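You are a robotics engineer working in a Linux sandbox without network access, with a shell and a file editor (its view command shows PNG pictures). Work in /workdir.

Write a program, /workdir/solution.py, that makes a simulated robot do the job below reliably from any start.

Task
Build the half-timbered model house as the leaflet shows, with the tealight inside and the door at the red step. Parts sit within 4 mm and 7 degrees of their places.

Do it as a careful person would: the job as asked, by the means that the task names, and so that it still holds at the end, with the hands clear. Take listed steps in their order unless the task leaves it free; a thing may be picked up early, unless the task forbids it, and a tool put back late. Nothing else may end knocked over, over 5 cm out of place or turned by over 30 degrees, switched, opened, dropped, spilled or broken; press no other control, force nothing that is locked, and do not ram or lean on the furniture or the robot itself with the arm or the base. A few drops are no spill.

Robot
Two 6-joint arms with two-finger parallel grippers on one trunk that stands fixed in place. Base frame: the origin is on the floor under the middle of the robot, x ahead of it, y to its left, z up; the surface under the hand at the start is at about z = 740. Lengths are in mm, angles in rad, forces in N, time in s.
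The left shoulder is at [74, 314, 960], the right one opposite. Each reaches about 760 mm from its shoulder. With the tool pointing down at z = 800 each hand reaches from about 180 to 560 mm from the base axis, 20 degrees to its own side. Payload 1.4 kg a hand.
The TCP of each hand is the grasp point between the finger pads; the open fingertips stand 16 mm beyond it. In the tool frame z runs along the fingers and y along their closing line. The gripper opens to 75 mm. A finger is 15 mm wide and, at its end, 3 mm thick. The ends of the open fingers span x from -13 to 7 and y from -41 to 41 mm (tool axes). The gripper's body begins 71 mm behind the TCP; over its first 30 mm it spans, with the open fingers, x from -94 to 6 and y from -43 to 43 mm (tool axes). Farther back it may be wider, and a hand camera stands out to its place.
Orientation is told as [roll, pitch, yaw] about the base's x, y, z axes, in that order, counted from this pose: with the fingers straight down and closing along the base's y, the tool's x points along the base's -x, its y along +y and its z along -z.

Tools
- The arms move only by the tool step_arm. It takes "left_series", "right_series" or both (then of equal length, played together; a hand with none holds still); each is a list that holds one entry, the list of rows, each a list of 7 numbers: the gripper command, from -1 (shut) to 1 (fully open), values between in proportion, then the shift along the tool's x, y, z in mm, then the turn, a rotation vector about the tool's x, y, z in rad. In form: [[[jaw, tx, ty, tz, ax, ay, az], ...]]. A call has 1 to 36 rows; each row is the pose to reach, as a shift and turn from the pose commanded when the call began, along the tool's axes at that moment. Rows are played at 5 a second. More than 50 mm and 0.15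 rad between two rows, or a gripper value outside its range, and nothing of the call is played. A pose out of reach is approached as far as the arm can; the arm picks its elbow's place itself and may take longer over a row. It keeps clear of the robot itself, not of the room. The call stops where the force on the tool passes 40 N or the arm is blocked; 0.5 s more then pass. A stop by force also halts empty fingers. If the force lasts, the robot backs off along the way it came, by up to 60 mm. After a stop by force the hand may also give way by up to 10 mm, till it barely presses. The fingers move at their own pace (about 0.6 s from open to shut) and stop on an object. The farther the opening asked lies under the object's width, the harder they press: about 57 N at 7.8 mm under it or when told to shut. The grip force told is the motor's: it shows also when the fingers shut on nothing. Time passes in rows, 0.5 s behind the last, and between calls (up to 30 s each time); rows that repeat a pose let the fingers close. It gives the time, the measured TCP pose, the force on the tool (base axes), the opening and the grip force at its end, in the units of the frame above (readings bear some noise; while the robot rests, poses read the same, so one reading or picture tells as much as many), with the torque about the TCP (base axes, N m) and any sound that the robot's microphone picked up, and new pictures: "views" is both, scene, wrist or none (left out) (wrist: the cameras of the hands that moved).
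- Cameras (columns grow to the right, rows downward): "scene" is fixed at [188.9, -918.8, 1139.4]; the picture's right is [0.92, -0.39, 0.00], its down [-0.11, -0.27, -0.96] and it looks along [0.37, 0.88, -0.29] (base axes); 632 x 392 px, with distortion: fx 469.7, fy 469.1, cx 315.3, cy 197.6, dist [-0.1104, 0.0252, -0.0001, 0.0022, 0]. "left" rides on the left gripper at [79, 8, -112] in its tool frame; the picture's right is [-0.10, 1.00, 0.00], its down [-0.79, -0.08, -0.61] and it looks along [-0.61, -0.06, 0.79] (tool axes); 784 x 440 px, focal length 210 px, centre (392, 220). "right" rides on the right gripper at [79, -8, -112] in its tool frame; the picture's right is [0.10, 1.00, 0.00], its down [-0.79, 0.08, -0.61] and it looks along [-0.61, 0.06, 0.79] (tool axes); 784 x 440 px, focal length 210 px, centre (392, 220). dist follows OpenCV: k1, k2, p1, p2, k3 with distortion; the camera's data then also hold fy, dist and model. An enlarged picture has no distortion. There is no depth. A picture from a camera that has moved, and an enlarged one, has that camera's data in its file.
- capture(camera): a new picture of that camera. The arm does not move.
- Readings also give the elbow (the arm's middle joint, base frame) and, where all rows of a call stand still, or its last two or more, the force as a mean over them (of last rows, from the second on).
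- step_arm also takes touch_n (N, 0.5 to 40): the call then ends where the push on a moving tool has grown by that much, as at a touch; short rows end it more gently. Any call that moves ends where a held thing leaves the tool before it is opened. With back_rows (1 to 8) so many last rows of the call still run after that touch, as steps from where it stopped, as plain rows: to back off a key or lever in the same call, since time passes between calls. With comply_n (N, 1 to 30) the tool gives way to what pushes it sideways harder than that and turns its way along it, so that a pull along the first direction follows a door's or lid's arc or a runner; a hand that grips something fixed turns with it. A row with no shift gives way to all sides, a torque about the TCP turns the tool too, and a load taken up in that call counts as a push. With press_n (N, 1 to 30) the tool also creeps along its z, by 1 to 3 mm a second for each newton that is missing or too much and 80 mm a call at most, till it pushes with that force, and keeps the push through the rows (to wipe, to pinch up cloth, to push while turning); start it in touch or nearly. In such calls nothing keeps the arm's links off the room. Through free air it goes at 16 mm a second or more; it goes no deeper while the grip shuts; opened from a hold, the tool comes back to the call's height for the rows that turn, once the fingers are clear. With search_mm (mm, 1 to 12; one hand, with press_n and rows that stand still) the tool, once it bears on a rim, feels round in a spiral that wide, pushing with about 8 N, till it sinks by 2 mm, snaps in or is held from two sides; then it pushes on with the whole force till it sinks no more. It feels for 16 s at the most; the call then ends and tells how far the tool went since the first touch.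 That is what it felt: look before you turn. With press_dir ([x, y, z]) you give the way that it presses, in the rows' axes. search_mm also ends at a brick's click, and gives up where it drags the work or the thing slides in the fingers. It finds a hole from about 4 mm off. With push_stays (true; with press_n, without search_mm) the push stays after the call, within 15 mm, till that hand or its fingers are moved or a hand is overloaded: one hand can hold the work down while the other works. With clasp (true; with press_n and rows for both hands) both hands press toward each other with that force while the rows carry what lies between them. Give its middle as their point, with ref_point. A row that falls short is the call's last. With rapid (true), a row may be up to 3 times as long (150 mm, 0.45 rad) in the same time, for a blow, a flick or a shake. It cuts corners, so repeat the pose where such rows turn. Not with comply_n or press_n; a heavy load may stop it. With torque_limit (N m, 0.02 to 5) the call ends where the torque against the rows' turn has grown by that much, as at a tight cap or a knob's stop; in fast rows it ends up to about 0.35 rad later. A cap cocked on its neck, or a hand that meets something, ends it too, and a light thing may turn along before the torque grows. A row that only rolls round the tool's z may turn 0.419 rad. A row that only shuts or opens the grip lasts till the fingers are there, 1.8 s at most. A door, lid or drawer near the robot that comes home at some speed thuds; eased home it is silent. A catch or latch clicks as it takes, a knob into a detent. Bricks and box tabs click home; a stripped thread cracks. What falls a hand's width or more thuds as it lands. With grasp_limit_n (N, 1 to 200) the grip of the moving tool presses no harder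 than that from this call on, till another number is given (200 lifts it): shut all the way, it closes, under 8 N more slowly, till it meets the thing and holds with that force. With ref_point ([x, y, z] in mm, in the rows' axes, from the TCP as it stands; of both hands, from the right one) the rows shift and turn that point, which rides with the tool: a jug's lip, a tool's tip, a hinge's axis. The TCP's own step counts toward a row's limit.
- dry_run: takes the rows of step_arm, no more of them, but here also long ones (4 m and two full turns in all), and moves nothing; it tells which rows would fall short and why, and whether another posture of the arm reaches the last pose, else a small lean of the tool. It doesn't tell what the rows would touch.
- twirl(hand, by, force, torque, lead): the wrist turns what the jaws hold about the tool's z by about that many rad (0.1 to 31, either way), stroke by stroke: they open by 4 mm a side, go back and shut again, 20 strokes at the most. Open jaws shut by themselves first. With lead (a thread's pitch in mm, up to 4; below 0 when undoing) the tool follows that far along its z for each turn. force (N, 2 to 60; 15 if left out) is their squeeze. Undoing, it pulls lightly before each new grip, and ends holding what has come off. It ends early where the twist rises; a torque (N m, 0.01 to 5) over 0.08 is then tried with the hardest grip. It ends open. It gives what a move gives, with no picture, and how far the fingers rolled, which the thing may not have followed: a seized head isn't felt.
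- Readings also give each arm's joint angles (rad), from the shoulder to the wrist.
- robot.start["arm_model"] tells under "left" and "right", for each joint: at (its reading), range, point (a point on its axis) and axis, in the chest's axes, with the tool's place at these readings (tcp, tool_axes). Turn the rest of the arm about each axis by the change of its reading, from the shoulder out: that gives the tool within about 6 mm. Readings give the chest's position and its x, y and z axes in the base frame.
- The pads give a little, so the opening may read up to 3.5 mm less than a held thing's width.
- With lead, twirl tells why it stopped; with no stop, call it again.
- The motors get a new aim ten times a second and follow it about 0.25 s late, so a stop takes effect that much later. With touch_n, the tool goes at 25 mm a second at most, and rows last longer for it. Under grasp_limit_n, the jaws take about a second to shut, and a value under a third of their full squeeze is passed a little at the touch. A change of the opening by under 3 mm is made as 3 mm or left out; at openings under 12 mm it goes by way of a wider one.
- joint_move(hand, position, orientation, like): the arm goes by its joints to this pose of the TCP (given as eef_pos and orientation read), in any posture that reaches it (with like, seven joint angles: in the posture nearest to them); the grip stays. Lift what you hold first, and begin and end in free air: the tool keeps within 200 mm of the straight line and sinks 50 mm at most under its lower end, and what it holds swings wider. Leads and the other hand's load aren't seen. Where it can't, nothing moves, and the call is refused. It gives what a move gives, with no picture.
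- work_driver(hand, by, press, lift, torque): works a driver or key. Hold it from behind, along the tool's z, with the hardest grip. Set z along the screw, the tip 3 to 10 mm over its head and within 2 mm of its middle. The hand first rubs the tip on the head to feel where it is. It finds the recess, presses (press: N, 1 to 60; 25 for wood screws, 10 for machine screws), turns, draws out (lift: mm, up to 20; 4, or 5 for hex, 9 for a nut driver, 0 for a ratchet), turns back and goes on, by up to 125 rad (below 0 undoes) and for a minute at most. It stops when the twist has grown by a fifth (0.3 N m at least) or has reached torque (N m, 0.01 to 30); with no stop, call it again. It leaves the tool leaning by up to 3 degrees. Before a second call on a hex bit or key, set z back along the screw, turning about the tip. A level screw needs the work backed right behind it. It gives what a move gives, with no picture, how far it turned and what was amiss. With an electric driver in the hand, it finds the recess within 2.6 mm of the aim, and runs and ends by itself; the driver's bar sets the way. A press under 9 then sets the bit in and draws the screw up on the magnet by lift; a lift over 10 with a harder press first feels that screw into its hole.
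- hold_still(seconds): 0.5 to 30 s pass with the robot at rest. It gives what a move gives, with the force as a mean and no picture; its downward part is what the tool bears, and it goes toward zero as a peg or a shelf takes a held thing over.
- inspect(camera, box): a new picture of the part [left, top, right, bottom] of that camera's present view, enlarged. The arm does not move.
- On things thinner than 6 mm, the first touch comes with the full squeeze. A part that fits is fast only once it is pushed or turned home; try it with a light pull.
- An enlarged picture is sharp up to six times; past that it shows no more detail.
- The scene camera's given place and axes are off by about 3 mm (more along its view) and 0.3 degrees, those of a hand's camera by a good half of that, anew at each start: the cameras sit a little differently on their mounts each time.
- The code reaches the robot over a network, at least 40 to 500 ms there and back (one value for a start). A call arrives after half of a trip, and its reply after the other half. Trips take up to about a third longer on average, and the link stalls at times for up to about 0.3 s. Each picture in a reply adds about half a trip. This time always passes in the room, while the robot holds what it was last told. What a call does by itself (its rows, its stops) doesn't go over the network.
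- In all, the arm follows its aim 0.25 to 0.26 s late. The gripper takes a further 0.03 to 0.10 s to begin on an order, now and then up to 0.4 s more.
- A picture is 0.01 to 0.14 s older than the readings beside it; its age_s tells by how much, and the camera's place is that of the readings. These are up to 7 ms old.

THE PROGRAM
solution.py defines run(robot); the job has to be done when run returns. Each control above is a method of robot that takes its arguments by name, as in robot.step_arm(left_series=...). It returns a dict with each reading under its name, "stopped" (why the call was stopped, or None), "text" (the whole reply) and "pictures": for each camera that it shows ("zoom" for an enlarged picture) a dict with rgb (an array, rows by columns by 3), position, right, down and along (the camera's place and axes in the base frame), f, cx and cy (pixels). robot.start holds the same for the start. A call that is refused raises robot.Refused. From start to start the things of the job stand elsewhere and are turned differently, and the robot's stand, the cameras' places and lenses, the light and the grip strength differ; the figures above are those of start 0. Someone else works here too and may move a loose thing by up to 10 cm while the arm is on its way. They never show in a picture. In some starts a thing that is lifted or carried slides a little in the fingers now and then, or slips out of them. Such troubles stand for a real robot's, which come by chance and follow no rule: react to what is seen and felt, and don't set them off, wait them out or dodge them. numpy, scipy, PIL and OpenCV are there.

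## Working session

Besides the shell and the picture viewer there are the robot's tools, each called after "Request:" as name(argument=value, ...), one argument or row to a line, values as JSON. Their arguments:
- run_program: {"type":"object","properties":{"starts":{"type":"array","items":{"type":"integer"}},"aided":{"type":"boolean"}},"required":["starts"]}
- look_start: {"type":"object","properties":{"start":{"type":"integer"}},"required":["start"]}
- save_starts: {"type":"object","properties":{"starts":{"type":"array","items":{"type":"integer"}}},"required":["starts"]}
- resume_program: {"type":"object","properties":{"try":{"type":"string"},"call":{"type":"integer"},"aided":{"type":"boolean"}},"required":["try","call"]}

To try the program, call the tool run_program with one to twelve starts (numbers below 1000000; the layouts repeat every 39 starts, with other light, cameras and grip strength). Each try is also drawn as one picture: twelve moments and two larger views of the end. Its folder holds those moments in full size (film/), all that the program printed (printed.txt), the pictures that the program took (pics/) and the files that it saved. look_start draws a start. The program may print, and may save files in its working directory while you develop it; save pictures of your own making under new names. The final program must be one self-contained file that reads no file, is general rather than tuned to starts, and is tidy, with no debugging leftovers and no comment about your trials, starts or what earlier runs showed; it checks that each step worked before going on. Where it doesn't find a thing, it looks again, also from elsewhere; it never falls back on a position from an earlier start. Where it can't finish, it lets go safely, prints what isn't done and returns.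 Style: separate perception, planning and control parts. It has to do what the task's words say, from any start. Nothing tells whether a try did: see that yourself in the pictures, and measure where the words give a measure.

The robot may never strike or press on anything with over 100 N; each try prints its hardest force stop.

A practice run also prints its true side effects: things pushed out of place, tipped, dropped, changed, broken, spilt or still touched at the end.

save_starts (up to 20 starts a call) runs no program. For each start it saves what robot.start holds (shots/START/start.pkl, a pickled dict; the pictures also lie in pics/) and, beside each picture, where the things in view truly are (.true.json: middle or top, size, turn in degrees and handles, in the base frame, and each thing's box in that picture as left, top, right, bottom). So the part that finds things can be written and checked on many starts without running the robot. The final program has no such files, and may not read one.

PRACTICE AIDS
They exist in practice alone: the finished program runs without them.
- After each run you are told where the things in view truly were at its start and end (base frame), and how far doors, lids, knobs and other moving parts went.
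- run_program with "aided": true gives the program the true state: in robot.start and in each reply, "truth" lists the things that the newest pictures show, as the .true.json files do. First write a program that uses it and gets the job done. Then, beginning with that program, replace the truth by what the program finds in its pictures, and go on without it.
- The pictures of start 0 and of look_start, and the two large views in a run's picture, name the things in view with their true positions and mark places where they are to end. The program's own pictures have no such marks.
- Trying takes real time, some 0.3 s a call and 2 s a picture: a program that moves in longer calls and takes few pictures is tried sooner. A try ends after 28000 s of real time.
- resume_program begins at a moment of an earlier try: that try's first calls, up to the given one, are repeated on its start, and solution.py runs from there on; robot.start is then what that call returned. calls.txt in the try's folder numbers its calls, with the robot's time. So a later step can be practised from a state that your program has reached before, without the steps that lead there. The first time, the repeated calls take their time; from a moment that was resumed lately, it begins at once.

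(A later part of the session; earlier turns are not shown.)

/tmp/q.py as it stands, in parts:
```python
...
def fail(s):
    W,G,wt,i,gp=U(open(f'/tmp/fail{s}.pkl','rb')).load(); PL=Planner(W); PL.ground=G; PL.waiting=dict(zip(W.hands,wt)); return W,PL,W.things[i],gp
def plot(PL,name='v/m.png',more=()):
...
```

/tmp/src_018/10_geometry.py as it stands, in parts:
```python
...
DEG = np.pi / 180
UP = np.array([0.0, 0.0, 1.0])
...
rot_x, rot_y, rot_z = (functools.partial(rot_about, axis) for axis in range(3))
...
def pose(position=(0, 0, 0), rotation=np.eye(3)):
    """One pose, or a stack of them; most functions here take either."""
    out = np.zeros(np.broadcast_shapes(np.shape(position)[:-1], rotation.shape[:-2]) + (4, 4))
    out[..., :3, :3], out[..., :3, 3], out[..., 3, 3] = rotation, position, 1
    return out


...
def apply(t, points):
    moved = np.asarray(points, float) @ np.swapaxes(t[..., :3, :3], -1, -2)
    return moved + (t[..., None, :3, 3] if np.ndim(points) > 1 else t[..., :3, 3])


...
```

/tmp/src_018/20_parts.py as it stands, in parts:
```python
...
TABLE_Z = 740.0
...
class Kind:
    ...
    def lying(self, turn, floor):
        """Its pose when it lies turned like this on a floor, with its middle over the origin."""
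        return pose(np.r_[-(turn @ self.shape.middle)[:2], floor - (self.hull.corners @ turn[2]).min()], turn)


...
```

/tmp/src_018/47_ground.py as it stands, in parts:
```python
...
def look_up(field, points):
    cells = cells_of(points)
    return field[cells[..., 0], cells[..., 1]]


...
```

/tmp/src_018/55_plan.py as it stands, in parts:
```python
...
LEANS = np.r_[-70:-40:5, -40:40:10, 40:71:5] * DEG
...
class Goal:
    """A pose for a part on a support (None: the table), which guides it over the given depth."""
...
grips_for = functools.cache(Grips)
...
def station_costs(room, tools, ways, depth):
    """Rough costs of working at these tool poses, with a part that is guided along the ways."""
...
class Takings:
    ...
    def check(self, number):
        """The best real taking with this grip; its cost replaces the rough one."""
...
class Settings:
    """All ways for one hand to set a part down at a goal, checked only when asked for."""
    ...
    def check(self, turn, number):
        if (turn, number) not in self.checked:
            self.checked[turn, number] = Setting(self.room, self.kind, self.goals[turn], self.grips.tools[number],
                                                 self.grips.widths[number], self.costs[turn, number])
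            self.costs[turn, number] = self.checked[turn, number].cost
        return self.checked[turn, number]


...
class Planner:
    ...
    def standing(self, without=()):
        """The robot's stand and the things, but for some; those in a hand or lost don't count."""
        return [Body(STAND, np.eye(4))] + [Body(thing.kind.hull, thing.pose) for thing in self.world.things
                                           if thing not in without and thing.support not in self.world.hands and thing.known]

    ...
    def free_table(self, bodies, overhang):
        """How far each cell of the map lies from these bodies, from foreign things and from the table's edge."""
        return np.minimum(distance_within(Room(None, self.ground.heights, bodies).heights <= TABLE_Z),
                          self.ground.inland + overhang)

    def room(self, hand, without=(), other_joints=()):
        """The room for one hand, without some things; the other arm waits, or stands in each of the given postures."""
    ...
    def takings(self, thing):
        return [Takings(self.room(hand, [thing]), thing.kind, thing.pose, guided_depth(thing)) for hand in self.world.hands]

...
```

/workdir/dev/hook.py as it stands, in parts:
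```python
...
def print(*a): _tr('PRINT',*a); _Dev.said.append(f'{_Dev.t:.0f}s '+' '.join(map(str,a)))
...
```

View /workdir/v/m.png

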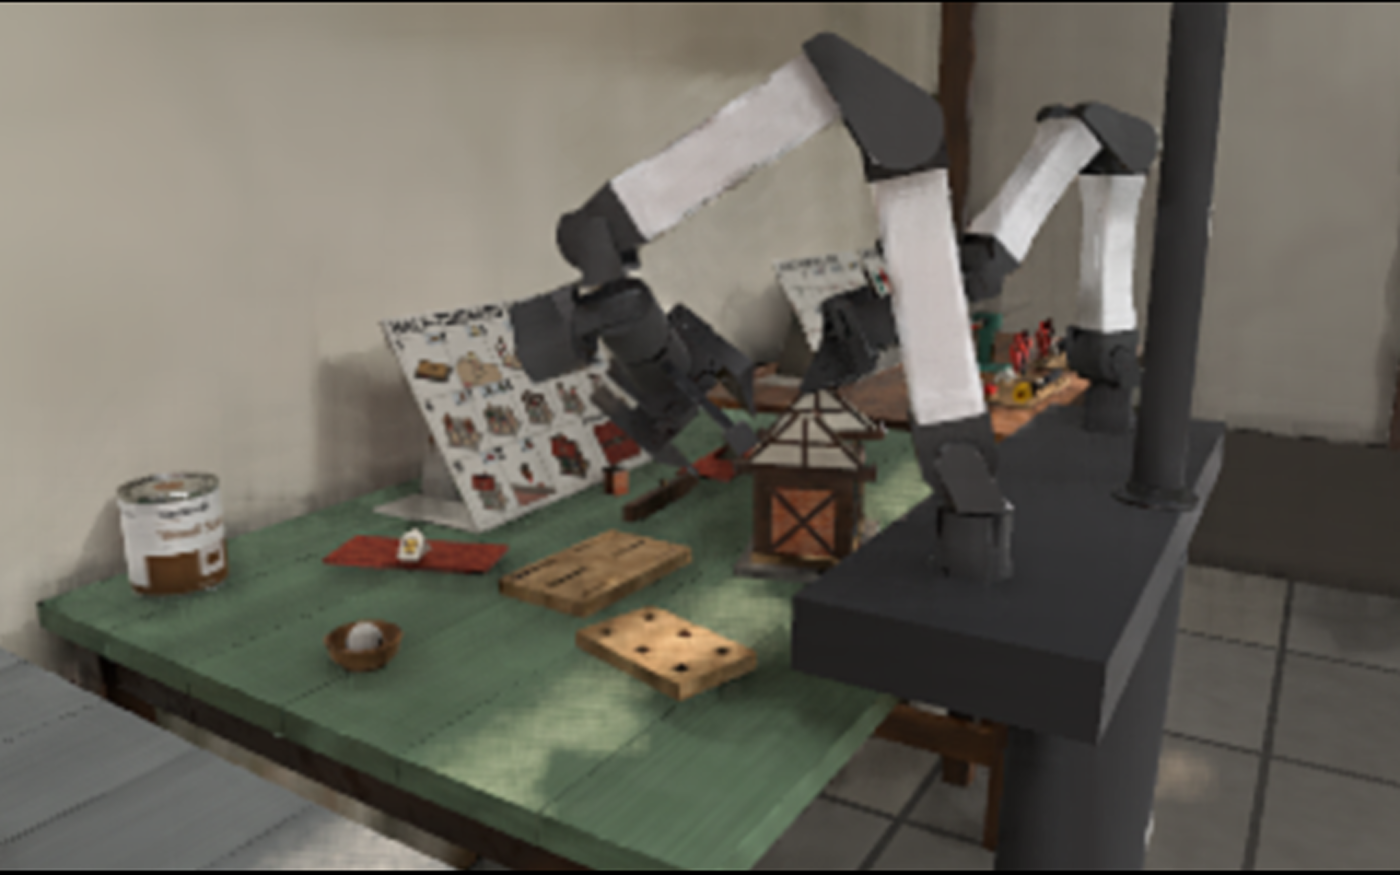

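```bash
cd /workdir; cat dev/plan.py dev/all.sh dev/q.py; cut -c1-330 /tmp/pall.txt
```

```text
exec(open('/workdir/dev/surv.py').read().split("if __name__")[0])
KINDS={k.name:k for k in globals().values() if isinstance(k,Kind)}
class P(pickle.Pickler):
    def persistent_id(s,o): return o.name if isinstance(o,Kind) else '#'+o.__name__ if isinstance(o,type) and o.__module__==Kind.__module__ else None
class U(pickle.Unpickler):
    def persistent_load(s,n): return globals()[n[1:]] if n[0]=='#' else KINDS[n]
def world(s):
    f=f'/workdir/cache/w{s}.pkl'
    if not os.path.exists(f):
        W,V=load(s); S,out=survey(W,V); G=Ground(S,V); G.outlooks=None; P(open(f,'wb')).dump((W,G))
    W,G=U(open(f,"rb")).load()
    for t in W.things: t.__dict__.pop("built",0); t.seat=None; t.futile=set(); t.haunts=[]; t.fumbles=0
    return W,G
def lean(T): return np.arccos(-T[2,2])/DEG
def dry(s,verbose=True):
    W,G=world(s); PL=Planner(W); PL.ground=G; plinth=W.things[0]; t0=time.time()
    for h in W.hands: PL.waiting[h]=np.array([-.8,0,1.4,1.4,1.57,0])
    f=lambda p:'(%d,%d,%d)'%(p[0,3],p[1,3],yaw_of(p)/DEG); p0=plinth.pose; rng=np.random.default_rng(s); acts=''
    def shove(sh):
        tw=pose_twist(sh.path[-1]); sh.thing.place=sh.thing.pose@twist_pose(tw*np.r_[1+rng.normal(size=2)*.1,0,0,0,1+rng.normal()*.15])
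        if verbose: print('  shove',sh.thing.kind.name,sh.hand.name,f(sh.thing.pose),'lean %.0f'%lean(sh.tools[0]))
    for _ in range(14):
        mv,site=plan_site(PL,plinth)
        if verbose: print('site',f(site),f'{time.time()-t0:.1f}')
        if mv is None: break
        if isinstance(mv,Shove): shove(mv); acts+=mv.hand.name[0]
        else: mv.thing.place=mv.setting.goal.place; acts+='['+mv.thing.kind.name[:2]+']'
    txt=f'{s}: {f(p0)}->{f(plinth.pose)} {acts} {time.time()-t0:.0f}s |'
    for h in W.hands:
        q=waiting_joints(PL.room(h),plinth.pose,rng); PL.waiting[h]=q; W.take_readings(h,q,75)
        if verbose: print(q,h.pose[:3,3],h.camera.pose[:3,3])
    bad=0
    for step in LEAFLET:
        for kind in dict.fromkeys(k for k,_ in step):
            goals=[Goal(plinth,pl,kind.depth,True) for k,pl in step if k is kind]
            for tries in range(3*len(goals)+12):
                things=[t for t in W.things if t.kind is kind and not t.built]
                if not things or not goals: break
                t1=time.time(); tr=plan_move(PL,things,goals); thing=tr and tr.thing
                if isinstance(tr,Shove): shove(tr); txt+=f" {thing.kind.name[:2]}-s"; continue
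                if tr is None or tries==3*len([k for k,_ in step if k is kind])+11:
                    if verbose:
                        P(open(f'/tmp/fail{s}.pkl','wb')).dump((W,G,[PL.waiting[h] for h in W.hands],W.things.index(things[0]),goals[0].place))
                        for t in things:
                            for tk in PL.takings(t):
                                ok=np.flatnonzero(np.isfinite(tk.costs)); good=[k for k in ok[:80] if np.isfinite(tk.check(k).cost)]
                                print('  FAIL',kind.name,f(t.pose),tk.room.hand.name,'rough',len(ok),'approach',sum(np.isfinite(x.approach.cost) for x in tk.checked.values()),'good',[(int(k),round(tk.costs[k],1)) for k in good][:6],end=' ')
                                for g in goals:
                                    S=Settings(tk.room,kind,g); ok=np.argwhere(np.isfinite(S.costs))[:80]; good=[int(k) for u,k in ok if np.isfinite(S.check(u,k).cost)]
                                    print('set',len(ok),sum(np.isfinite(x.entry.cost) for x in S.checked.values()),good[:8],end=' ')
                                print()
                    txt+=f' **{kind.name} {[f(t.pose) for t in things]}**'; bad+=1
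                    for t,g in zip(things,goals): t.support,t.place,t.seat=plinth,g.place,g
                    break
                tk,st=tr.taking,tr.setting; h=tk.hand
                a=joints_for(shifted(thing.pose@tk.station,tk.approach.corners[-1]),h.side)
                r1,d1=PL.room(h).route(h.joints,a,cover_of(hand_bodies(tk.approach.opening)),rng)
                b=joints_for(shifted(thing.pose@tk.station,tk.lift.corners[-1]),h.side); c=joints_for(shifted(st.goal.pose@tk.grip,st.entry.corners[-1]),h.side)
                r2,d2=PL.room(h,[thing]).route(b,c,cover_of(hand_bodies(tk.width)+[(thing.kind.hull,inverse(tk.grip))]),rng)
                slack=gap(tk.grip,tk.station)[1]/DEG
                if verbose: print(f'{thing.kind.name:14s}{h.name:6s}{f(thing.pose):18s}-> {f(st.goal.pose):18s} cost {tk.cost:.1f}+{st.cost:.1f} lean {lean(thing.pose@tk.station):.0f}/{lean(st.goal.pose@tk.grip):.0f} slack {slack:.0f} routes {len(r1)},{len(r2)} dip {d1:.0f},{d2:.0f} {time.time()-t1:.1f}s', '' if st.goal.final else 'REST')
                txt+=f" {thing.kind.name[:2]}{'' if st.goal.final else '>'}{h.name[0].upper()}{tr.cost:.0f}"+(f'~{slack:.0f}' if slack>1 else '')+(f'!{max(d1,d2):.0f}' if max(d1,d2)>3 else '')
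                thing.support,thing.place=st.goal.support,st.goal.place
                W.take_readings(h,joints_for(shifted(st.goal.pose@tk.grip,st.retreat.corners[-1]),h.side),75)
                if st.goal.final: thing.seat=st.goal; goals=[g for g in goals if gap(g.place,st.goal.place)[0]>1]
    print(txt,f'{time.time()-t0:.0f}s',flush=True)
if __name__=='__main__':
    for s in sys.argv[1:]: s=="-" or dry(int(s),len(sys.argv)==2)
#!/bin/bash
# dev/all.sh N...: planning dry runs, only the notable items
cd /workdir; a=(); b=(); i=0; for s in "$@"; do ((i++%2)) && b+=($s) || a+=($s); done
(python3 dev/plan.py ${a[@]} - > /tmp/pa.txt 2>&1 & python3 dev/plan.py ${b[@]} - > /tmp/pb.txt 2>&1; wait)
cat /tmp/pa.txt /tmp/pb.txt | sort -n | sed -E 's/ [a-z]{2}[LR][0-3]( |$)/ /g;s/ [a-z]{2}[LR][0-3]( |$)/ /g;s/ [a-z]{2}[LR][0-3]( |$)/ /g;s/ [0-9.]+s \|/ |/' | cut -c1-220
exec(open("/workdir/dev/plan.py").read().split("def lean")[0])
def fail(s):
    W,G,wt,i,gp=U(open(f'/tmp/fail{s}.pkl','rb')).load(); PL=Planner(W); PL.ground=G; PL.waiting=dict(zip(W.hands,wt)); return W,PL,W.things[i],gp
def plot(PL,name='v/m.png',more=()):
    im=np.full((950,1300,3),255,np.uint8); px=lambda p:np.int32(np.c_[650-p[:,1],950-p[:,0]])
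    H=PL.ground.heights
    pts=np.stack(np.meshgrid(np.arange(0,950,4),np.arange(-650,650,4)),-1).reshape(-1,2).astype(float); h=look_up(H,pts); inl=look_up(PL.ground.inland,pts)
    for p,a,b in zip(px(pts),h,inl): cv2.rectangle(im,tuple(map(int,p-4)),tuple(map(int,p)),(150,150,255) if a>TABLE_Z+1 else (200,235,200) if b>0 else (255,255,255),-1)
    for t in PL.world.things:
        for so in t.kind.hull.solids: cv2.polylines(im,[cv2.convexHull(px(apply(t.pose,so.corners)))],True,(0,0,0))
    for sd in(-1,1): cv2.circle(im,tuple(map(int,px(arm_base(sd)[None])[0])),709,(255,0,0))
    cv2.imwrite('/workdir/'+name,im); return im
0: (399,57,151)->(344,89,171) l 11s | teL3 coL0 coL0 coL0 coL0 waL0 waL0 plL1 plL1 brL0 brL1 wiL1 doL1 tiR0 gaR1 gaR1 riR5 roR1 roL2 chR1 20s
1: (468,72,-84)->(336,54,-9) llrll 25s | teL3 coL0 coL0 coL0 coL0 waL0 waL0 plL1 plL1 brL0 brL0 wiL1 doL1 tiL0 gaR0 gaR2 riL2 roR0 roL1 chR1 29s
2: (449,59,-30)->(362,75,-11) ll 13s | teL2 coL0 coL0 coL0 coL0 waL0 waL0 plL1 plL1 brL0 brL1 wiL1 doL1 tiR0 gaR1 ga-s ga-s ga-s ga-s ga-s ro>R1 **gable ['(808,-323,-24)']** riL6~45 roR0 ro>L1 roL0 chR1 28s
3: (419,6,-83)->(353,49,-65) lr 11s | teL3 coL0 coL0 coL0 coL0 waL0 waL0 plL1 plL1 brL0 brL1 wiL1 doL1 tiR0 gaR0 gaR2 riL2 roR1 ro-s ro-s **roof half ['(672,347,-128)']** chR4~15 31s
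4: (456,-27,-85)->(320,72,-94) rrl 21s | ro>L4~15 **tealight ['(635,147,-76)']** coL0 coL0 coL0 coL0 waL0 waL0 plL1 plL1 brL1 brL1 wiL1 doL1 tiR0 gaR1 gaR6~45 riL4 roR1 roL4~15 chR1 57s
5: (356,12,72)->(333,31,6) rlr 43s | teL1 coL0 coL0 coL0 coL0 waL0 waL0 plL1 plL1 brL0 brL0 wiL1 doL1 tiR0 gaR0 gaR1 riR1 roR1 roL1!13 chR1 50s
6: (436,16,-95)->(309,20,-85) rl 12s | teL4 coL0 coL0 coL0 coL0 waL0 waL0 plL1 plL1 brL0 brL0 wiL1 doL1 tiR0 gaR0 gaR6~45 riR1 roR0 **roof half ['(701,295,-110)']** chR0 20s
7: (437,-89,26)->(323,-71,0) rrr 21s | teR3 coL0 coL0 coL0 coL1 waL0 waL0 plL1 plL1 brL0 brL1 wiR1 doL1 tiR0 gaR0 gaR4~15 riR2 roR0 roL2!7 chR0 26s
8: (378,-23,15)->(329,-39,1) r 13s | teL2 coL0 coL0 coL0 coL0 waL0 waL0 plL1 plL1 brL0 brL0 wiL1 doL1 tiR0 gaR0 gaR0 riL1 roR0 roL1 chR0 21s
9: (432,125,-8)->(356,125,-13) l 11s | teL3 coL0 coL0 coL0 coL0 waL0 waL0 plL1 plL1 brL1 brL0 wiL1 doL1 tiR0 gaR1 gaR7~45 riL4~15 roR1 roL1 chR1 18s
10: (463,-90,-94)->(341,-80,-24) rrlrr 28s | teL2 coL0 coL0 coL0 coL1 waL0 waL0 plL1 plL1 brL0 brR1 wiR1 doL1 tiR0 gaR0 gaR1 riR2 roR0 ro-s ro-s ro-s ro-s ro>L8~45!8 roL0 chR0 44s
11: (373,-45,107)->(321,105,116) rrl 18s | teL2 coL0 coL0 coL0 coL0 waL0 waL0 plL1 plL1 brL0 brL1 wiL1 doL1 tiR0 gaR0 gaR1 ri-s ri-s ri-s ri-s ri-s ri-s ri-s ri-s ri-s ri-s riL7~45 roL1 ro>R1 roL2 chR1 49s
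12: (347,1,-107)->(344,22,179) llrl 17s | teL2 coL0 coL0 coL0 coL0 waL0 waL0 plL1 plL1 brL0 brL0 wiL1 doL1 tiR0 gaR0 gaR1 riL1 roR2 roL7~45 chR1 22s
13: (356,4,-160)->(323,-30,-176) rl 14s | teL2 coL0 coL0 coL0 coL1 waL0 waL0 plL1 plL1 brL0 brL0 wiL1 doL1 tiR0 gaR0 gaR5~30 riR1 roR1 roL2 chR0 19s
14: (475,-27,-94)->(306,15,-3) llrrlr 29s | teL2 coL0 coL0 coL0 coL0 waL0 waL0 plL1 plL1 brL0 brL0 wiL1 doL1 tiR0 gaR0 gaR6~45 riR3 roR0 roL2!7 chR0 34s
15: (469,18,-90)->(359,33,-22) [ti][ri]lllr 27s | teL2 coL0 coL0 coL0 coL0 waL0 waL0 plL1 plL1 brL1 brL1 wiL1 doL1 tiR0 gaR0 gaR0 riL0 roL1 roR1 chR1 31s
16: (377,-117,-164)->(355,-49,164) rr 10s | te>R0 teR1 coL0 coL0 coL0 coL1 waL0 waL0 plL1 plL1 brL0 brL2 wiL1 doL1 tiR0 gaR0 gaR2 riR6~45 roR1 **roof half ['(739,153,-88)']** chR0 31s
17: (427,-4,99)->(361,-23,-179) llll 33s | teL2 coL0 coL0 coL0 coL1 waL0 waL0 plL1 plL1 brL0 brL1 wiL1 doL1 tiR0 gaR1 gaR7~45 riR4 roR1 roL2 chR0 43s
18: (471,110,-89)->(348,158,-51) [ri]lll 32s | teL2 coL0 coL0 coL0 coL0 waL0 waL0 plL1 plL1 brL1 brL0 wiL1 doL1 tiR1 gaL0 gaR1 riL0 roR0 ro-s ro-s ro-s roL7~45 chR1 53s
19: (315,-31,18)->(320,-32,2) ll 13s | teL2 coL0 coL0 coL0 coL0 waL0 waL0 plL1 plL1 brL0 brL0 wiL1 doL1 tiR0 gaR0 gaR1 riL2 roL1 roR2 chR3 19s
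20: (500,-78,-91)->(337,126,-178) rrrrrlrlllll 56s | teR2 coL0 coL0 coL0 coL0 waL0 waL0 plL1 plL1 brL2 brL3~3 wiL1 doL1 tiR0 gaR0 gaR1 riR2 roR2 ro>L1!8 roL1 chR1 63s
21: (264,91,-98)->(291,84,-91) r 10s | teL3 coL0 coL0 coL0 coL0 waL0 waL0 plL1 plL1 brL1 brL0 wiL1 doL1 tiL1 gaR0 gaR5~30 riL1 roR3 roL7~45 chR1 16s
22: (371,-99,-34)->(328,-60,-13) lrrr 21s | teL3 coL0 coL0 coL0 coL1 waL0 waL0 plL1 plL1 brL0 brL1 wiR1 doL1 tiR0 gaR0 gaR4~30 riR1 ro>R1 roR0 ro>L7~45!3 roL1 chR0 26s
23: (464,5,-92)->(358,29,-12) [ri]llrlr 27s | teL2 coL0 coL0 coL0 coL0 waL0 waL0 plL1 plL1 brL0 brL1 wiL1 doL1 tiR0 gaR0 gaR1 riL0 roR1 roL2 chR1 31s
24: (406,153,177)->(318,134,-175) l 6s | teL2 coL0 coL0 coL0 coL0 waL0 waL0 plL1 plL1 brL1 brL1 wiL1 doL1 tiL0 gaR0 gaR1 riL1 roR0 ro>L7~30 roL1 chR1 11s
25: (438,-8,-177)->(311,137,-173) lrlll 21s | teR3 coL0 coL0 coL0 coL0 waL0 waL0 plL1 plL1 brL1~3 brL1 wiL1 doL1 tiR0 gaR0 gaR1 ri-s ri-s ri-s ro>L1 ri-s ri-s ri-s ri-s ri-s ri-s ri-s ri-s ri-s ri-s ri-s roL0 roR1 chR1 59s
26: (509,-25,-92)->(320,102,-176) [ti][ri]rrrrlll 36s | ro>L8~45 teL5 coL0 coL0 coL0 coL0 waL0 waL0 plL1 plL1 brL1~3 brL2~3 wiL1 doL1 tiR0 gaR0 gaR1 riR1 roR0 ro>R1 roL0!7 chR1 43s
27: (376,51,158)->(312,79,179) l 7s | teL2 coL0 coL0 coL0 coL0 waL0 waL0 plL1 plL1 brL0 brL0 wiL1 doL1 tiR0 gaR1 gaR5~30 riL1 roR1 roL6~45 chR1 12s
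28: (491,8,-96)->(318,87,-66) [ri]rlr 20s | teL3 coL0 coL0 coL0 coL0 waL0 waL0 plL1 plL1 brL0 brL1 wiL1 doL1 tiR0 gaR1 gaR3~15 riR1 ro>R1 roR0 roL7~45!3 chR1 26s
29: (317,76,-94)->(312,101,-74) ll 13s | teL3 coL0 coL0 coL0 coL0 waL0 waL0 plL1 plL1 brL1 brL0 wiL1 doL1 tiR0 gaR0 gaR2 riL1 ro>R1 roR0 ro>L1 roL2 chR1 19s
30: (382,-65,164)->(341,-46,166) r 7s | teL2 coL0 coL0 coL0 coL1 waL0 waL0 plL1 plL1 brL0 brL1 wiL1 doL1 tiR0 gaR0 gaR1 riR4~15 roR1 ro-s ro-s ro>L5~30!5 roL1 chR1 26s
31: (461,-16,0)->(388,-39,10) l 13s | te-s te-s ri>R5~30 te-s teL3 coL0 coL0 coL0 coL1 waL0 waL0 plL1 plL1 brL0 brL1 wiR2 doL2 tiR0 gaR0 gaR1 riR0 roL2 ro>R1 roR0 chR3 32s
32: (574,-96,-88)->(320,-61,-90) [ti]rrrrr 27s | ri>R6~45 **tealight ['(763,-45,152)']** coL0 coL0 coL0 coL0 waL0 waL0 plL1 plL1 brL0 brL1 wiL1 doL1 tiR0 gaR0 gaR6~30 riR0 roR6~45 ro-s roL8~45!12 chR0 39s
33: (493,11,-96)->(335,7,-19) [ga][ri]llrlr 36s | teL2 coL0 coL0 coL0 coL0 waL0 waL0 plL1 plL1 brL0 brL1 wiL1 doL1 tiR0 gaR0 gaR0 riL0 roR1 ro-s ro-s ro>L7~45 roL2 chR0 47s
34: (308,-5,152)->(325,-20,-171) lll 14s | teL2 coL0 coL0 coL0 coL0 waL0 waL0 plL1 plL1 brL0 brL0 wiL1 doL1 tiR0 gaR0 gaR1 riR2 roR1 roL2!5 chR1 18s
35: (431,27,-17)->(359,25,-6) l 9s | teL2 coL0 coL0 coL0 coL0 waL0 waL0 plL1 plL1 brL0 brL1 wiL1 doL1 tiR0 gaR1 gaR4~15 riR3 roR1 ro-s ro-s ro-s **roof half ['(712,329,-126)']** chR6~30 30s
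36: (409,-52,172)->(339,-40,172) rr 12s | teR3 coL0 coL0 coL0 coL0 waL0 waL0 plL1 plL1 brL0 brL1 wiL1 doL1 tiR0 gaR0 gaR0 riR1 roR1 roL1 chR2 16s
37: (467,76,169)->(381,71,176) [ri]l 12s | teL1 coL0 coL0 coL0 coL1 waL0 waL0 plL1 plL1 brL0 brL1 wiL1 doL1 tiR0 gaR0 gaR1 riR1 roR1 ro>L8~45 roL1 chR1 17s
38: (420,106,-107)->(388,129,-170) lll 14s | teL2 coL0 coL0 coL0 coL0 waL0 waL0 plL1 plL1 brL1 brL0 wiL1 doL1 tiL1 gaR1 gaR5~15 riL6~45 roR1 ro>L1 roL1 **chimney ['(0,0,0)']** 19s
```

```bash
cd /workdir; (for s in 2 4 11 25 35; do python3 dev/plan.py $s > /tmp/p$s.txt 2>&1; done & for s in 3 6 16 32; do python3 dev/plan.py $s > /tmp/p$s.txt 2>&1; done; wait); grep -h FAIL /tmp/p{2,3,4,6,16,32,35}.txt | cut -c1-220; python3 - <<'E'
exec(open('/workdir/dev/q.py').read())
ims=[]
for s in (2,3,4,6,16,32):
    W,PL,t,gp=fail(s); im=plot(PL); cv2.putText(im,str(s),(20,60),0,2,(0,0,0),3); ims.append(cv2.resize(im,None,fx=.55,fy=.55,interpolation=cv2.INTER_AREA))
cv2.imwrite('v/m.png',np.vstack([np.hstack(ims[i:i+2]) for i in (0,2,4)]))
E
```

```text
  FAIL gable (808,-323,-24) left rough 0 approach 0 good [] set 80 79 [0, 1, 2, 3, 4, 5, 6, 7] 
  FAIL gable (808,-323,-24) right rough 0 approach 0 good [] set 80 80 [21, 22, 23, 24, 25, 26, 27, 28] 
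  FAIL roof half (672,347,-128) left rough 21 approach 12 good [(56, np.float64(5.0)), (66, np.float64(2.3)), (67, np.float64(1.5)), (68, np.float64(1.3)), (69, np.float64(1.3)), (70, np.float64(5.0))] set 36 18 [0, 1, 2
  FAIL roof half (672,347,-128) right rough 0 approach 0 good [] set 5 5 [0, 1, 42, 43, 84] 
  FAIL tealight (635,147,-76) left rough 20 approach 0 good [] set 80 54 [29, 30, 31, 32, 33, 71, 72, 73] 
  FAIL tealight (635,147,-76) right rough 0 approach 0 good [] set 80 58 [10, 11, 12, 29, 30, 31, 32, 52] 
  FAIL roof half (701,295,-110) left rough 12 approach 8 good [(66, np.float64(4.5)), (67, np.float64(1.8)), (68, np.float64(1.2)), (69, np.float64(1.2)), (108, np.float64(4.8)), (109, np.float64(2.2))] set 18 18 [0, 1, 
  FAIL roof half (701,295,-110) right rough 0 approach 0 good [] set 15 15 [0, 1, 2, 42, 43, 44, 45, 46] 
  FAIL roof half (739,153,-88) left rough 6 approach 4 good [(66, np.float64(2.0)), (67, np.float64(2.7)), (108, np.float64(2.3)), (109, np.float64(3.3))] set 57 50 [8, 9, 10, 11, 12, 29, 30, 31] 
  FAIL roof half (739,153,-88) right rough 0 approach 0 good [] set 15 15 [0, 1, 2, 42, 43, 44, 45, 46] 
  FAIL tealight (763,-45,152) left rough 0 approach 0 good [] set 80 60 [12, 29, 30, 31, 32, 54, 55, 71] 
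  FAIL tealight (763,-45,152) right rough 0 approach 0 good [] set 80 60 [29, 30, 31, 32, 33, 71, 72, 73] 
  FAIL roof half (712,329,-126) left rough 12 approach 8 good [(66, np.float64(2.3)), (67, np.float64(1.8)), (68, np.float64(3.8)), (69, np.float64(5.0)), (108, np.float64(2.5)), (109, np.float64(2.4))] set 66 53 [8, 9, 
  FAIL roof half (712,329,-126) right rough 0 approach 0 good [] set 6 6 [0, 1, 42, 43, 84, 85] 
```

View /workdir/v/m.png

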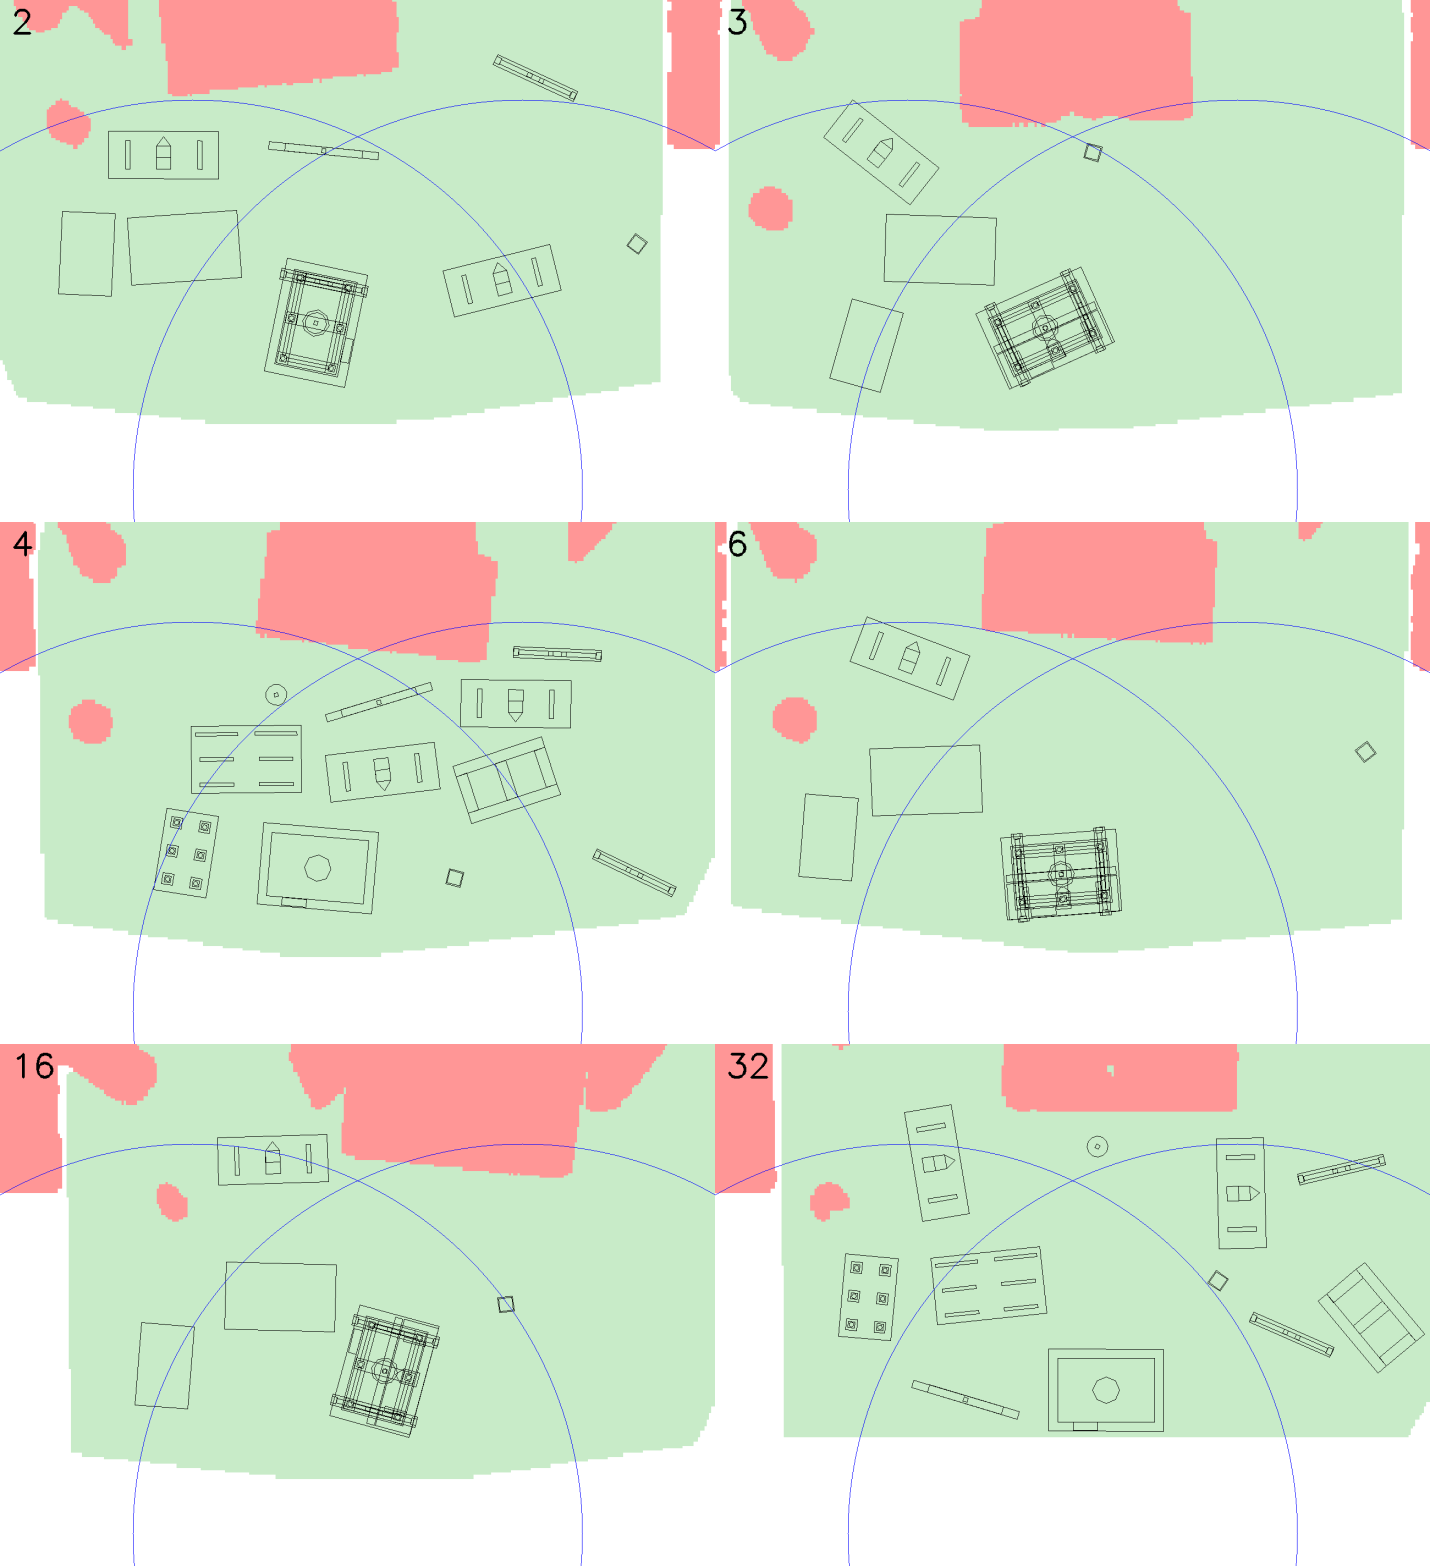

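```bash
cd /workdir; cat > /tmp/t1.py <<'E'
exec(open('/workdir/dev/q.py').read())
for s in (3,6,16,35):
    W,PL,t,gp=fail(s); goal=Goal(W.things[0],gp,t.kind.depth,True); kind=t.kind; G=grips_for(kind)
    tk=PL.takings(t); rng=np.random.default_rng(0)
    places = pose(rng.uniform((200, -600, 0), (720, 600, 0), (20000, 3)), rot_z(rng.uniform(-np.pi, np.pi, 20000)))@kind.lying(np.eye(3),TABLE_Z)
    roomy = look_up(PL.free_table(PL.standing([t]), 10), apply(places, kind.hull.cover)).min(1) > 22
    places=places[roomy]; t0=time.time()
    first=np.full(len(places),np.inf); second=first.copy(); info=''
    for each in tk:
        good=[k for k in np.flatnonzero(np.isfinite(each.costs)) if np.isfinite(each.check(k).cost)]
        if good: first=np.minimum(first,(station_costs(each.room,places[:,None]@G.tools[good],UP,0)+each.costs[good]).min(1))
        S=Settings(each.room,kind,goal); fin=[k for u,k in np.argwhere(np.isfinite(S.costs)) if np.isfinite(S.check(u,k).cost)]
        info+=f' {each.room.hand.name} take {[int(np.round(np.r_[LEANS,LEANS][k%42]/DEG)) for k in good]} fin {[(int(k//21%2),int(np.round(LEANS[k%21]/DEG))) for k in fin if k<42]}'
        if fin: second=np.minimum(second,(station_costs(each.room,places[:,None]@G.tools[fin],UP,0)+S.costs[0,fin]+G.costs[fin]).min(1))
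    print(s,len(places),np.isfinite(first).sum(),np.isfinite(second).sum(),np.isfinite(first+second).sum(),np.sort(first+second)[:3].round(1),info,'%.1fs'%(time.time()-t0))
E
python3 /tmp/t1.py; grep -E "shove (gable|ridge|tea)|^(gable|ridge|tea)" /tmp/p{2,11,25,32}.txt | cut -c1-110 | head -50
```

```text
3 4805 318 330 1 [ 4. inf inf]  left take [40, -55, -50, -45, -40, -30, 40, -55, -50, -45, -40, -30] fin [(0, -70), (0, -65), (0, -60)] right take [] fin [(0, -70), (0, -65)] 1.4s
6 4757 560 1914 57 [3.4 3.5 3.5]  left take [-55, -50, -45, -40, -55, -50, -45, -40] fin [(0, -70), (0, -65), (0, -60)] right take [] fin [(0, -70), (0, -65), (0, -60)] 0.9s
16 3421 132 1338 15 [2.4 2.6 2.6]  left take [-55, -50, -55, -50] fin [(0, -20), (0, -10), (0, 0), (0, 10), (0, 20), (1, -20), (1, -10), (1, 0), (1, 10), (1, 20)] right take [] fin [(0, -70), (0, -65), (0, -60)] 1.6s
35 4492 291 329 21 [3.2 3.2 3.2]  left take [-55, -50, -45, -40, -55, -50, -45, -40] fin [(0, -20), (0, -10), (0, 0), (0, 10), (0, 20), (1, -20), (1, -10), (1, 0), (1, 10), (1, 20)] right take [] fin [(0, -70), (0, -65)] 1.8s
/tmp/p2.txt:tealight      left  (647,209,-139)    -> (362,75,168)       cost 1.1+0.9 lean 30/30 slack 0 routes
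/tmp/p2.txt:gable         right (432,-398,74)     -> (435,60,168)       cost 0.4+0.2 lean 30/30 slack 0 routes
/tmp/p2.txt:  shove gable right (747,-455,-24) lean 51
/tmp/p2.txt:  shove gable right (761,-423,-24) lean 46
/tmp/p2.txt:  shove gable right (774,-396,-24) lean 51
/tmp/p2.txt:  shove gable right (791,-359,-24) lean 51
/tmp/p2.txt:  shove gable right (808,-323,-24) lean 55
/tmp/p2.txt:ridge beam    left  (675,61,84)       -> (362,76,168)       cost 5.5+0.2 lean 50/50 slack 45 route
/tmp/p11.txt:tealight      left  (520,37,-25)      -> (321,105,56)       cost 0.3+1.3 lean 10/10 slack 0 route
/tmp/p11.txt:gable         right (357,-338,-138)   -> (355,38,-63)       cost 0.2+0.2 lean 10/10 slack 0 route
/tmp/p11.txt:gable         right (448,-475,125)    -> (288,172,116)      cost 0.5+0.2 lean 30/30 slack 0 route
/tmp/p11.txt:  shove ridge beam left (697,-62,-77) lean 40
/tmp/p11.txt:  shove ridge beam right (688,-18,-77) lean 46
/tmp/p11.txt:  shove ridge beam left (697,-60,-77) lean 40
/tmp/p11.txt:  shove ridge beam right (686,-12,-77) lean 40
/tmp/p11.txt:  shove ridge beam left (695,-53,-77) lean 40
/tmp/p11.txt:  shove ridge beam right (686,-12,-77) lean 40
/tmp/p11.txt:  shove ridge beam left (695,-51,-77) lean 40
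/tmp/p11.txt:  shove ridge beam right (686,-12,-77) lean 40
/tmp/p11.txt:  shove ridge beam left (694,-47,-77) lean 40
/tmp/p11.txt:  shove ridge beam right (685,-9,-77) lean 40
/tmp/p11.txt:ridge beam    left  (685,-9,-77)      -> (321,105,-63)      cost 6.9+0.4 lean 55/55 slack 45 rout
/tmp/p25.txt:tealight      right (668,12,-2)       -> (311,137,36)       cost 1.7+0.9 lean 50/50 slack 0 route
/tmp/p25.txt:gable         right (510,-590,105)    -> (237,130,-173)     cost 0.3+0.1 lean 20/20 slack 0 route
/tmp/p25.txt:gable         right (649,-486,-107)   -> (386,145,6)        cost 0.7+0.2 lean 40/40 slack 0 route
/tmp/p25.txt:  shove ridge beam right (733,-61,90) lean 51
/tmp/p25.txt:  shove ridge beam right (733,-25,90) lean 51
/tmp/p25.txt:  shove ridge beam right (733,6,90) lean 46
/tmp/p25.txt:  shove ridge beam left (733,-32,90) lean 51
/tmp/p25.txt:  shove ridge beam right (733,5,90) lean 46
/tmp/p25.txt:  shove ridge beam left (733,-27,90) lean 51
/tmp/p25.txt:  shove ridge beam right (733,13,90) lean 46
/tmp/p25.txt:  shove ridge beam left (733,-24,90) lean 51
/tmp/p25.txt:  shove ridge beam right (733,17,90) lean 46
/tmp/p25.txt:  shove ridge beam left (733,-25,90) lean 51
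/tmp/p25.txt:  shove ridge beam right (733,16,90) lean 46
/tmp/p25.txt:  shove ridge beam left (733,-28,90) lean 51
/tmp/p25.txt:  shove ridge beam right (733,15,90) lean 46
/tmp/p25.txt:  shove ridge beam left (733,-19,90) lean 51
/tmp/p32.txt:ridge beam    right (680,-107,92)     -> (303,194,73)       cost 5.7+0.1 lean 45/45 slack 45 rout
/tmp/p32.txt:gable         right (421,-398,156)    -> (320,-136,89)      cost 0.1+0.2 lean 0/0 slack 0 routes 
/tmp/p32.txt:gable         right (721,-489,13)     -> (320,13,89)        cost 5.1+0.5 lean 60/60 slack 30 rout
/tmp/p32.txt:ridge beam    right (303,194,73)      -> (320,-61,89)       cost 0.3+0.1 lean 20/20 slack 0 route
```

```bash
cd /workdir; grep -h -A40 "SHOVE .*top" runs/016_start*/trace.txt | grep -E "SHOVE|push" | cut -c1-150 | head -50; ls runs | sed 's/_.*//' | uniq -c | tr '\n' ' '
```

```text
 255.4 c124 SHOVE roof half left (777,172,745 y37) -> (747,147,745 y42) lean 40 top
 271.1 c129 SHOVE roof half left (776,212,745 y127) -> (698,238,745 y135) lean 40 top
 284.2 c134 SHOVE roof half left (859,205,745 y37) -> (798,151,745 y47) lean 62 top
 300.5 c141   push [-0.0 -0.0 -3.0] miss [1.7 -0.9 -3.9] [0 -0 -0] F [-4.8, 1.5, 2.5]
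 302.2 c142   push [-1.8 -1.8 -3.0] miss [2.1 -13.3 -2.5] [-1 -2 -2] F [3.9, 0.8, 0.7]
 303.8 c143   push [-0.4 -0.4 -3.0] miss [4.9 -3.3 -2.6] [0 -2 -0] F [4.5, -1.2, 0.9]
 305.4 c144   push [-0.5 -0.6 -3.0] miss [5.2 -0.4 -3.6] [0 -2 -0] F [0.3, 1.1, 1.5]
 306.9 c145   push [-1.0 -1.2 -3.0] miss [-1.8 -11.7 -8.5] [-0 -1 -2] F [5.0, -0.8, -0.8]
 308.5 c146   push [-0.0 -0.0 -3.0] miss [-0.7 -0.8 -14.8] [0 0 -0] F [4.8, -1.9, 0.0]
 310.0 c147   push [-0.0 -0.0 -3.0] miss [1.6 8.5 -15.0] [1 -0 1] F [6.4, -0.4, -0.6]
 313.8 c152 SHOVE roof half left (844,196,745 y41) -> (806,190,745 y38) lean 60 top
 334.4 c160   push [-0.0 -0.0 -3.0] miss [1.4 0.4 -3.6] [0 -1 -1] F [0.4, -0.6, 2.8]
 336.1 c161   push [-2.5 -0.2 -3.0] miss [2.1 -2.8 -3.2] [-0 -2 -1] F [-5.7, 1.3, 4.0]
 337.7 c162   push [-2.9 -0.2 -3.0] miss [4.1 -4.2 -2.3] [-0 -2 -1] F [7.7, -0.1, 0.8]
 339.3 c163   push [-3.9 -0.3 -3.0] miss [1.7 -6.5 -3.3] [-0 -2 -1] F [5.9, -0.1, 0.9]
 340.8 c164   push [-4.2 -0.3 -3.0] miss [2.2 -7.5 -3.6] [-0 -2 -2] F [4.0, -0.8, 2.6]
 342.4 c165   push [-4.6 -0.2 -3.0] miss [0.5 -8.0 -4.4] [-0 -2 -2] F [3.6, 0.1, 4.1]
 343.9 c166   push [-4.6 -0.2 -3.0] miss [-0.6 -10.0 -5.6] [-0 -1 -2] F [2.0, -0.2, 2.6]
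 347.1 c169 SHOVED (830,191,745 y41) off [24 1] 3
 488.4 c266 SHOVE roof half left (718,351,745 y159) -> (644,386,745 y149) lean 50 top
 504.0 c272   push [-0.0 -0.0 -3.0] miss [-1.9 -0.6 -3.9] [-0 -0 0] F [0.7, 0.0, 2.3]
 505.6 c273   push [-2.4 0.6 -3.0] miss [1.9 5.3 -4.3] [0 -1 1] F [-0.7, -0.1, 3.2]
 507.0 c274   push [-2.5 0.7 -3.0] miss [2.8 4.2 -3.6] [0 -2 1] F [5.7, 0.6, 1.1]
 508.4 c275   push [-2.8 0.9 -3.0] miss [3.8 5.2 -4.1] [0 -2 1] F [4.5, -1.3, 1.1]
 509.8 c276   push [-3.3 1.2 -3.0] miss [1.5 6.1 -4.8] [0 -1 1] F [4.2, -2.5, 3.8]
 511.2 c277   push [-3.1 1.2 -3.0] miss [1.4 6.3 -5.1] [0 -1 1] F [3.0, -1.0, 0.5]
 512.6 c278   push [-2.8 1.2 -3.0] miss [0.6 5.8 -5.6] [0 -1 1] F [2.5, -0.7, 0.9]
 515.2 c283 SHOVE roof half left (687,374,745 y153) -> (694,393,745 y165) lean 50 
 533.7 c290   push [-0.0 -0.0 -0.7] miss [-0.7 -0.7 -3.5] [-0 0 -0] F [-0.2, -0.1, 0.0]
 545.0 c299 SHOVE roof half left (694,390,745 y169) -> (674,371,745 y157) lean 50 top
 567.7 c306   push [-0.0 -0.0 -3.0] miss [-2.5 -1.5 -4.3] [-0 0 -0] F [-2.6, -0.5, 2.1]
 569.3 c307   push [-1.5 -2.0 -3.0] miss [4.0 -10.8 -3.7] [-1 -1 -1] F [1.1, 1.1, 2.8]
 570.7 c308   push [-0.6 -0.8 -3.0] miss [3.9 -6.7 -3.2] [-0 -2 -1] F [2.6, 0.4, 1.0]
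 572.2 c309   push [-0.2 -0.3 -3.0] miss [4.6 -2.1 -2.8] [-0 -2 -0] F [6.2, -0.4, -0.3]
 573.7 c310   push [-0.5 -0.5 -3.0] miss [4.5 0.3 -3.4] [0 -1 0] F [5.1, 0.0, 1.1]
 575.2 c311   push [-1.1 -1.1 -3.0] miss [2.3 -8.9 -8.9] [-1 -1 -1] F [1.3, -0.8, 1.4]
 576.6 c312   push [-0.3 -0.3 -3.0] miss [-1.2 -5.0 -14.6] [-1 0 -1] F [4.9, -0.1, -1.2]
 579.2 c315 SHOVED (693,387,745 y168) off [19 15] 11
 579.2 c315 SHOVE gable right (601,-467,740 y148) -> (584,-460,740 y164) lean 20 
 599.2 c323   push [-0.0 -0.0 -0.7] miss [-0.1 -4.7 -2.0] [-0 0 0] F [0.4, -0.1, 2.0]
 600.6 c324   push [-0.3 0.2 -0.7] miss [8.3 -7.4 -0.9] [-1 -1 0] F [2.5, -1.1, -0.3]
 602.2 c325   push [-2.7 1.7 -0.7] miss [7.6 -4.9 -1.5] [-1 -2 0] F [1.6, -1.3, 2.2]
 604.0 c326   push [-4.7 2.6 -0.7] miss [7.1 -0.6 -2.0] [-0 -1 1] F [-1.9, -1.5, 4.0]
 605.4 c327   push [-6.3 3.1 -0.7] miss [8.3 -0.5 -1.8] [-0 -2 0] F [5.3, -1.3, 2.4]
 606.8 c328   push [-8.2 3.6 -0.7] miss [6.8 1.2 -2.0] [-0 -2 0] F [5.8, -1.8, 4.7]
 608.2 c329   push [-9.7 3.7 -0.7] miss [7.7 1.5 -2.6] [-0 -2 0] F [3.0, -1.4, 4.9]
  89.5 c43  SHOVE roof half left (729,221,745 y-158) -> (648,237,745 y-166) lean 30 top
 102.3 c46  SHOVE roof half left (754,187,745 y-176) -> (673,189,745 y174) lean 40 top
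 121.1 c54    push [-0.0 -0.0 -3.0] miss [-0.6 1.7 -4.7] [0 -0 0] F [-1.7, 0.8, 3.3]
 122.7 c55    push [-2.5 0.2 -3.0] miss [1.0 -1.5 -3.2] [-0 -1 -1] F [-0.8, 0.0, 3.5]
      1 002       1 004       1 005       1 006       1 007       1 008       3 009      12 010       2 011       8 012       4 013       2 014      10 015      12 016      12 017      11 018 
```

```bash
cd /workdir; grep -l "c315 SHOVE gable" runs/016_start*/trace.txt; grep -h -E "SHOVED? ?(gable|ridge|tealight|chimney)" -A30 runs/01[678]_start*/trace.txt | grep -E "SHOVE" | cut -c8-120 | grep -A1 -E "gable|tealight|chimney" | grep -v "^--" | head -60
```

```text
runs/016_start28/trace.txt
c40  SHOVE gable right (696,-346,740 y166) -> (663,-326,740 y131) lean 36 
c56  SHOVED (653,-324,740 y135) off [-10 3] 4
c315 SHOVE gable right (601,-467,740 y148) -> (584,-460,740 y164) lean 20 
c332 SHOVED (589,-463,740 y157) off [4 -3] -8
c58  SHOVE chimney right (735,-473,740 y139) -> (763,-461,740 y86) lean 50 
c77  SHOVE chimney right (744,-477,740 y44) -> (773,-468,740 y-9) lean 50 
c331 SHOVE gable right (724,-485,740 y13) -> (691,-505,740 y49) lean 40 
c338 SHOVE gable right (728,-482,740 y-166) -> (695,-502,740 y-131) lean 44 
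c354 SHOVED (697,-504,740 y-137) off [2 -2] -6
c497 SHOVE gable right (750,-396,740 y155) -> (722,-370,740 y120) lean 53 
c513 SHOVED (720,-370,740 y127) off [-2 0] 7
c721 SHOVE chimney right (759,-317,740 y129) -> (787,-329,740 y-179) lean 50 
c740 SHOVED (788,-321,740 y63) off [2 9] -118
c480 SHOVE gable right (739,-428,740 y173) -> (757,-433,740 y157) lean 51
c496 SHOVED (754,-432,740 y157) off [-3 1] 0
c496 SHOVE gable right (754,-432,740 y157) -> (769,-395,740 y157) lean 46
c511 SHOVED (770,-396,740 y160) off [0 -1] 3
c511 SHOVE gable right (770,-396,740 y160) -> (783,-359,740 y160) lean 51
c527 SHOVED (781,-360,740 y163) off [-2 -2] 3
c527 SHOVE gable right (781,-360,740 y163) -> (792,-322,740 y163) lean 51
c542 SHOVED (790,-320,740 y166) off [-2 2] 3
c542 SHOVE gable right (790,-320,740 y166) -> (800,-281,740 y166) lean 55
c558 SHOVED (798,-283,740 y168) off [-2 -2] 2
```

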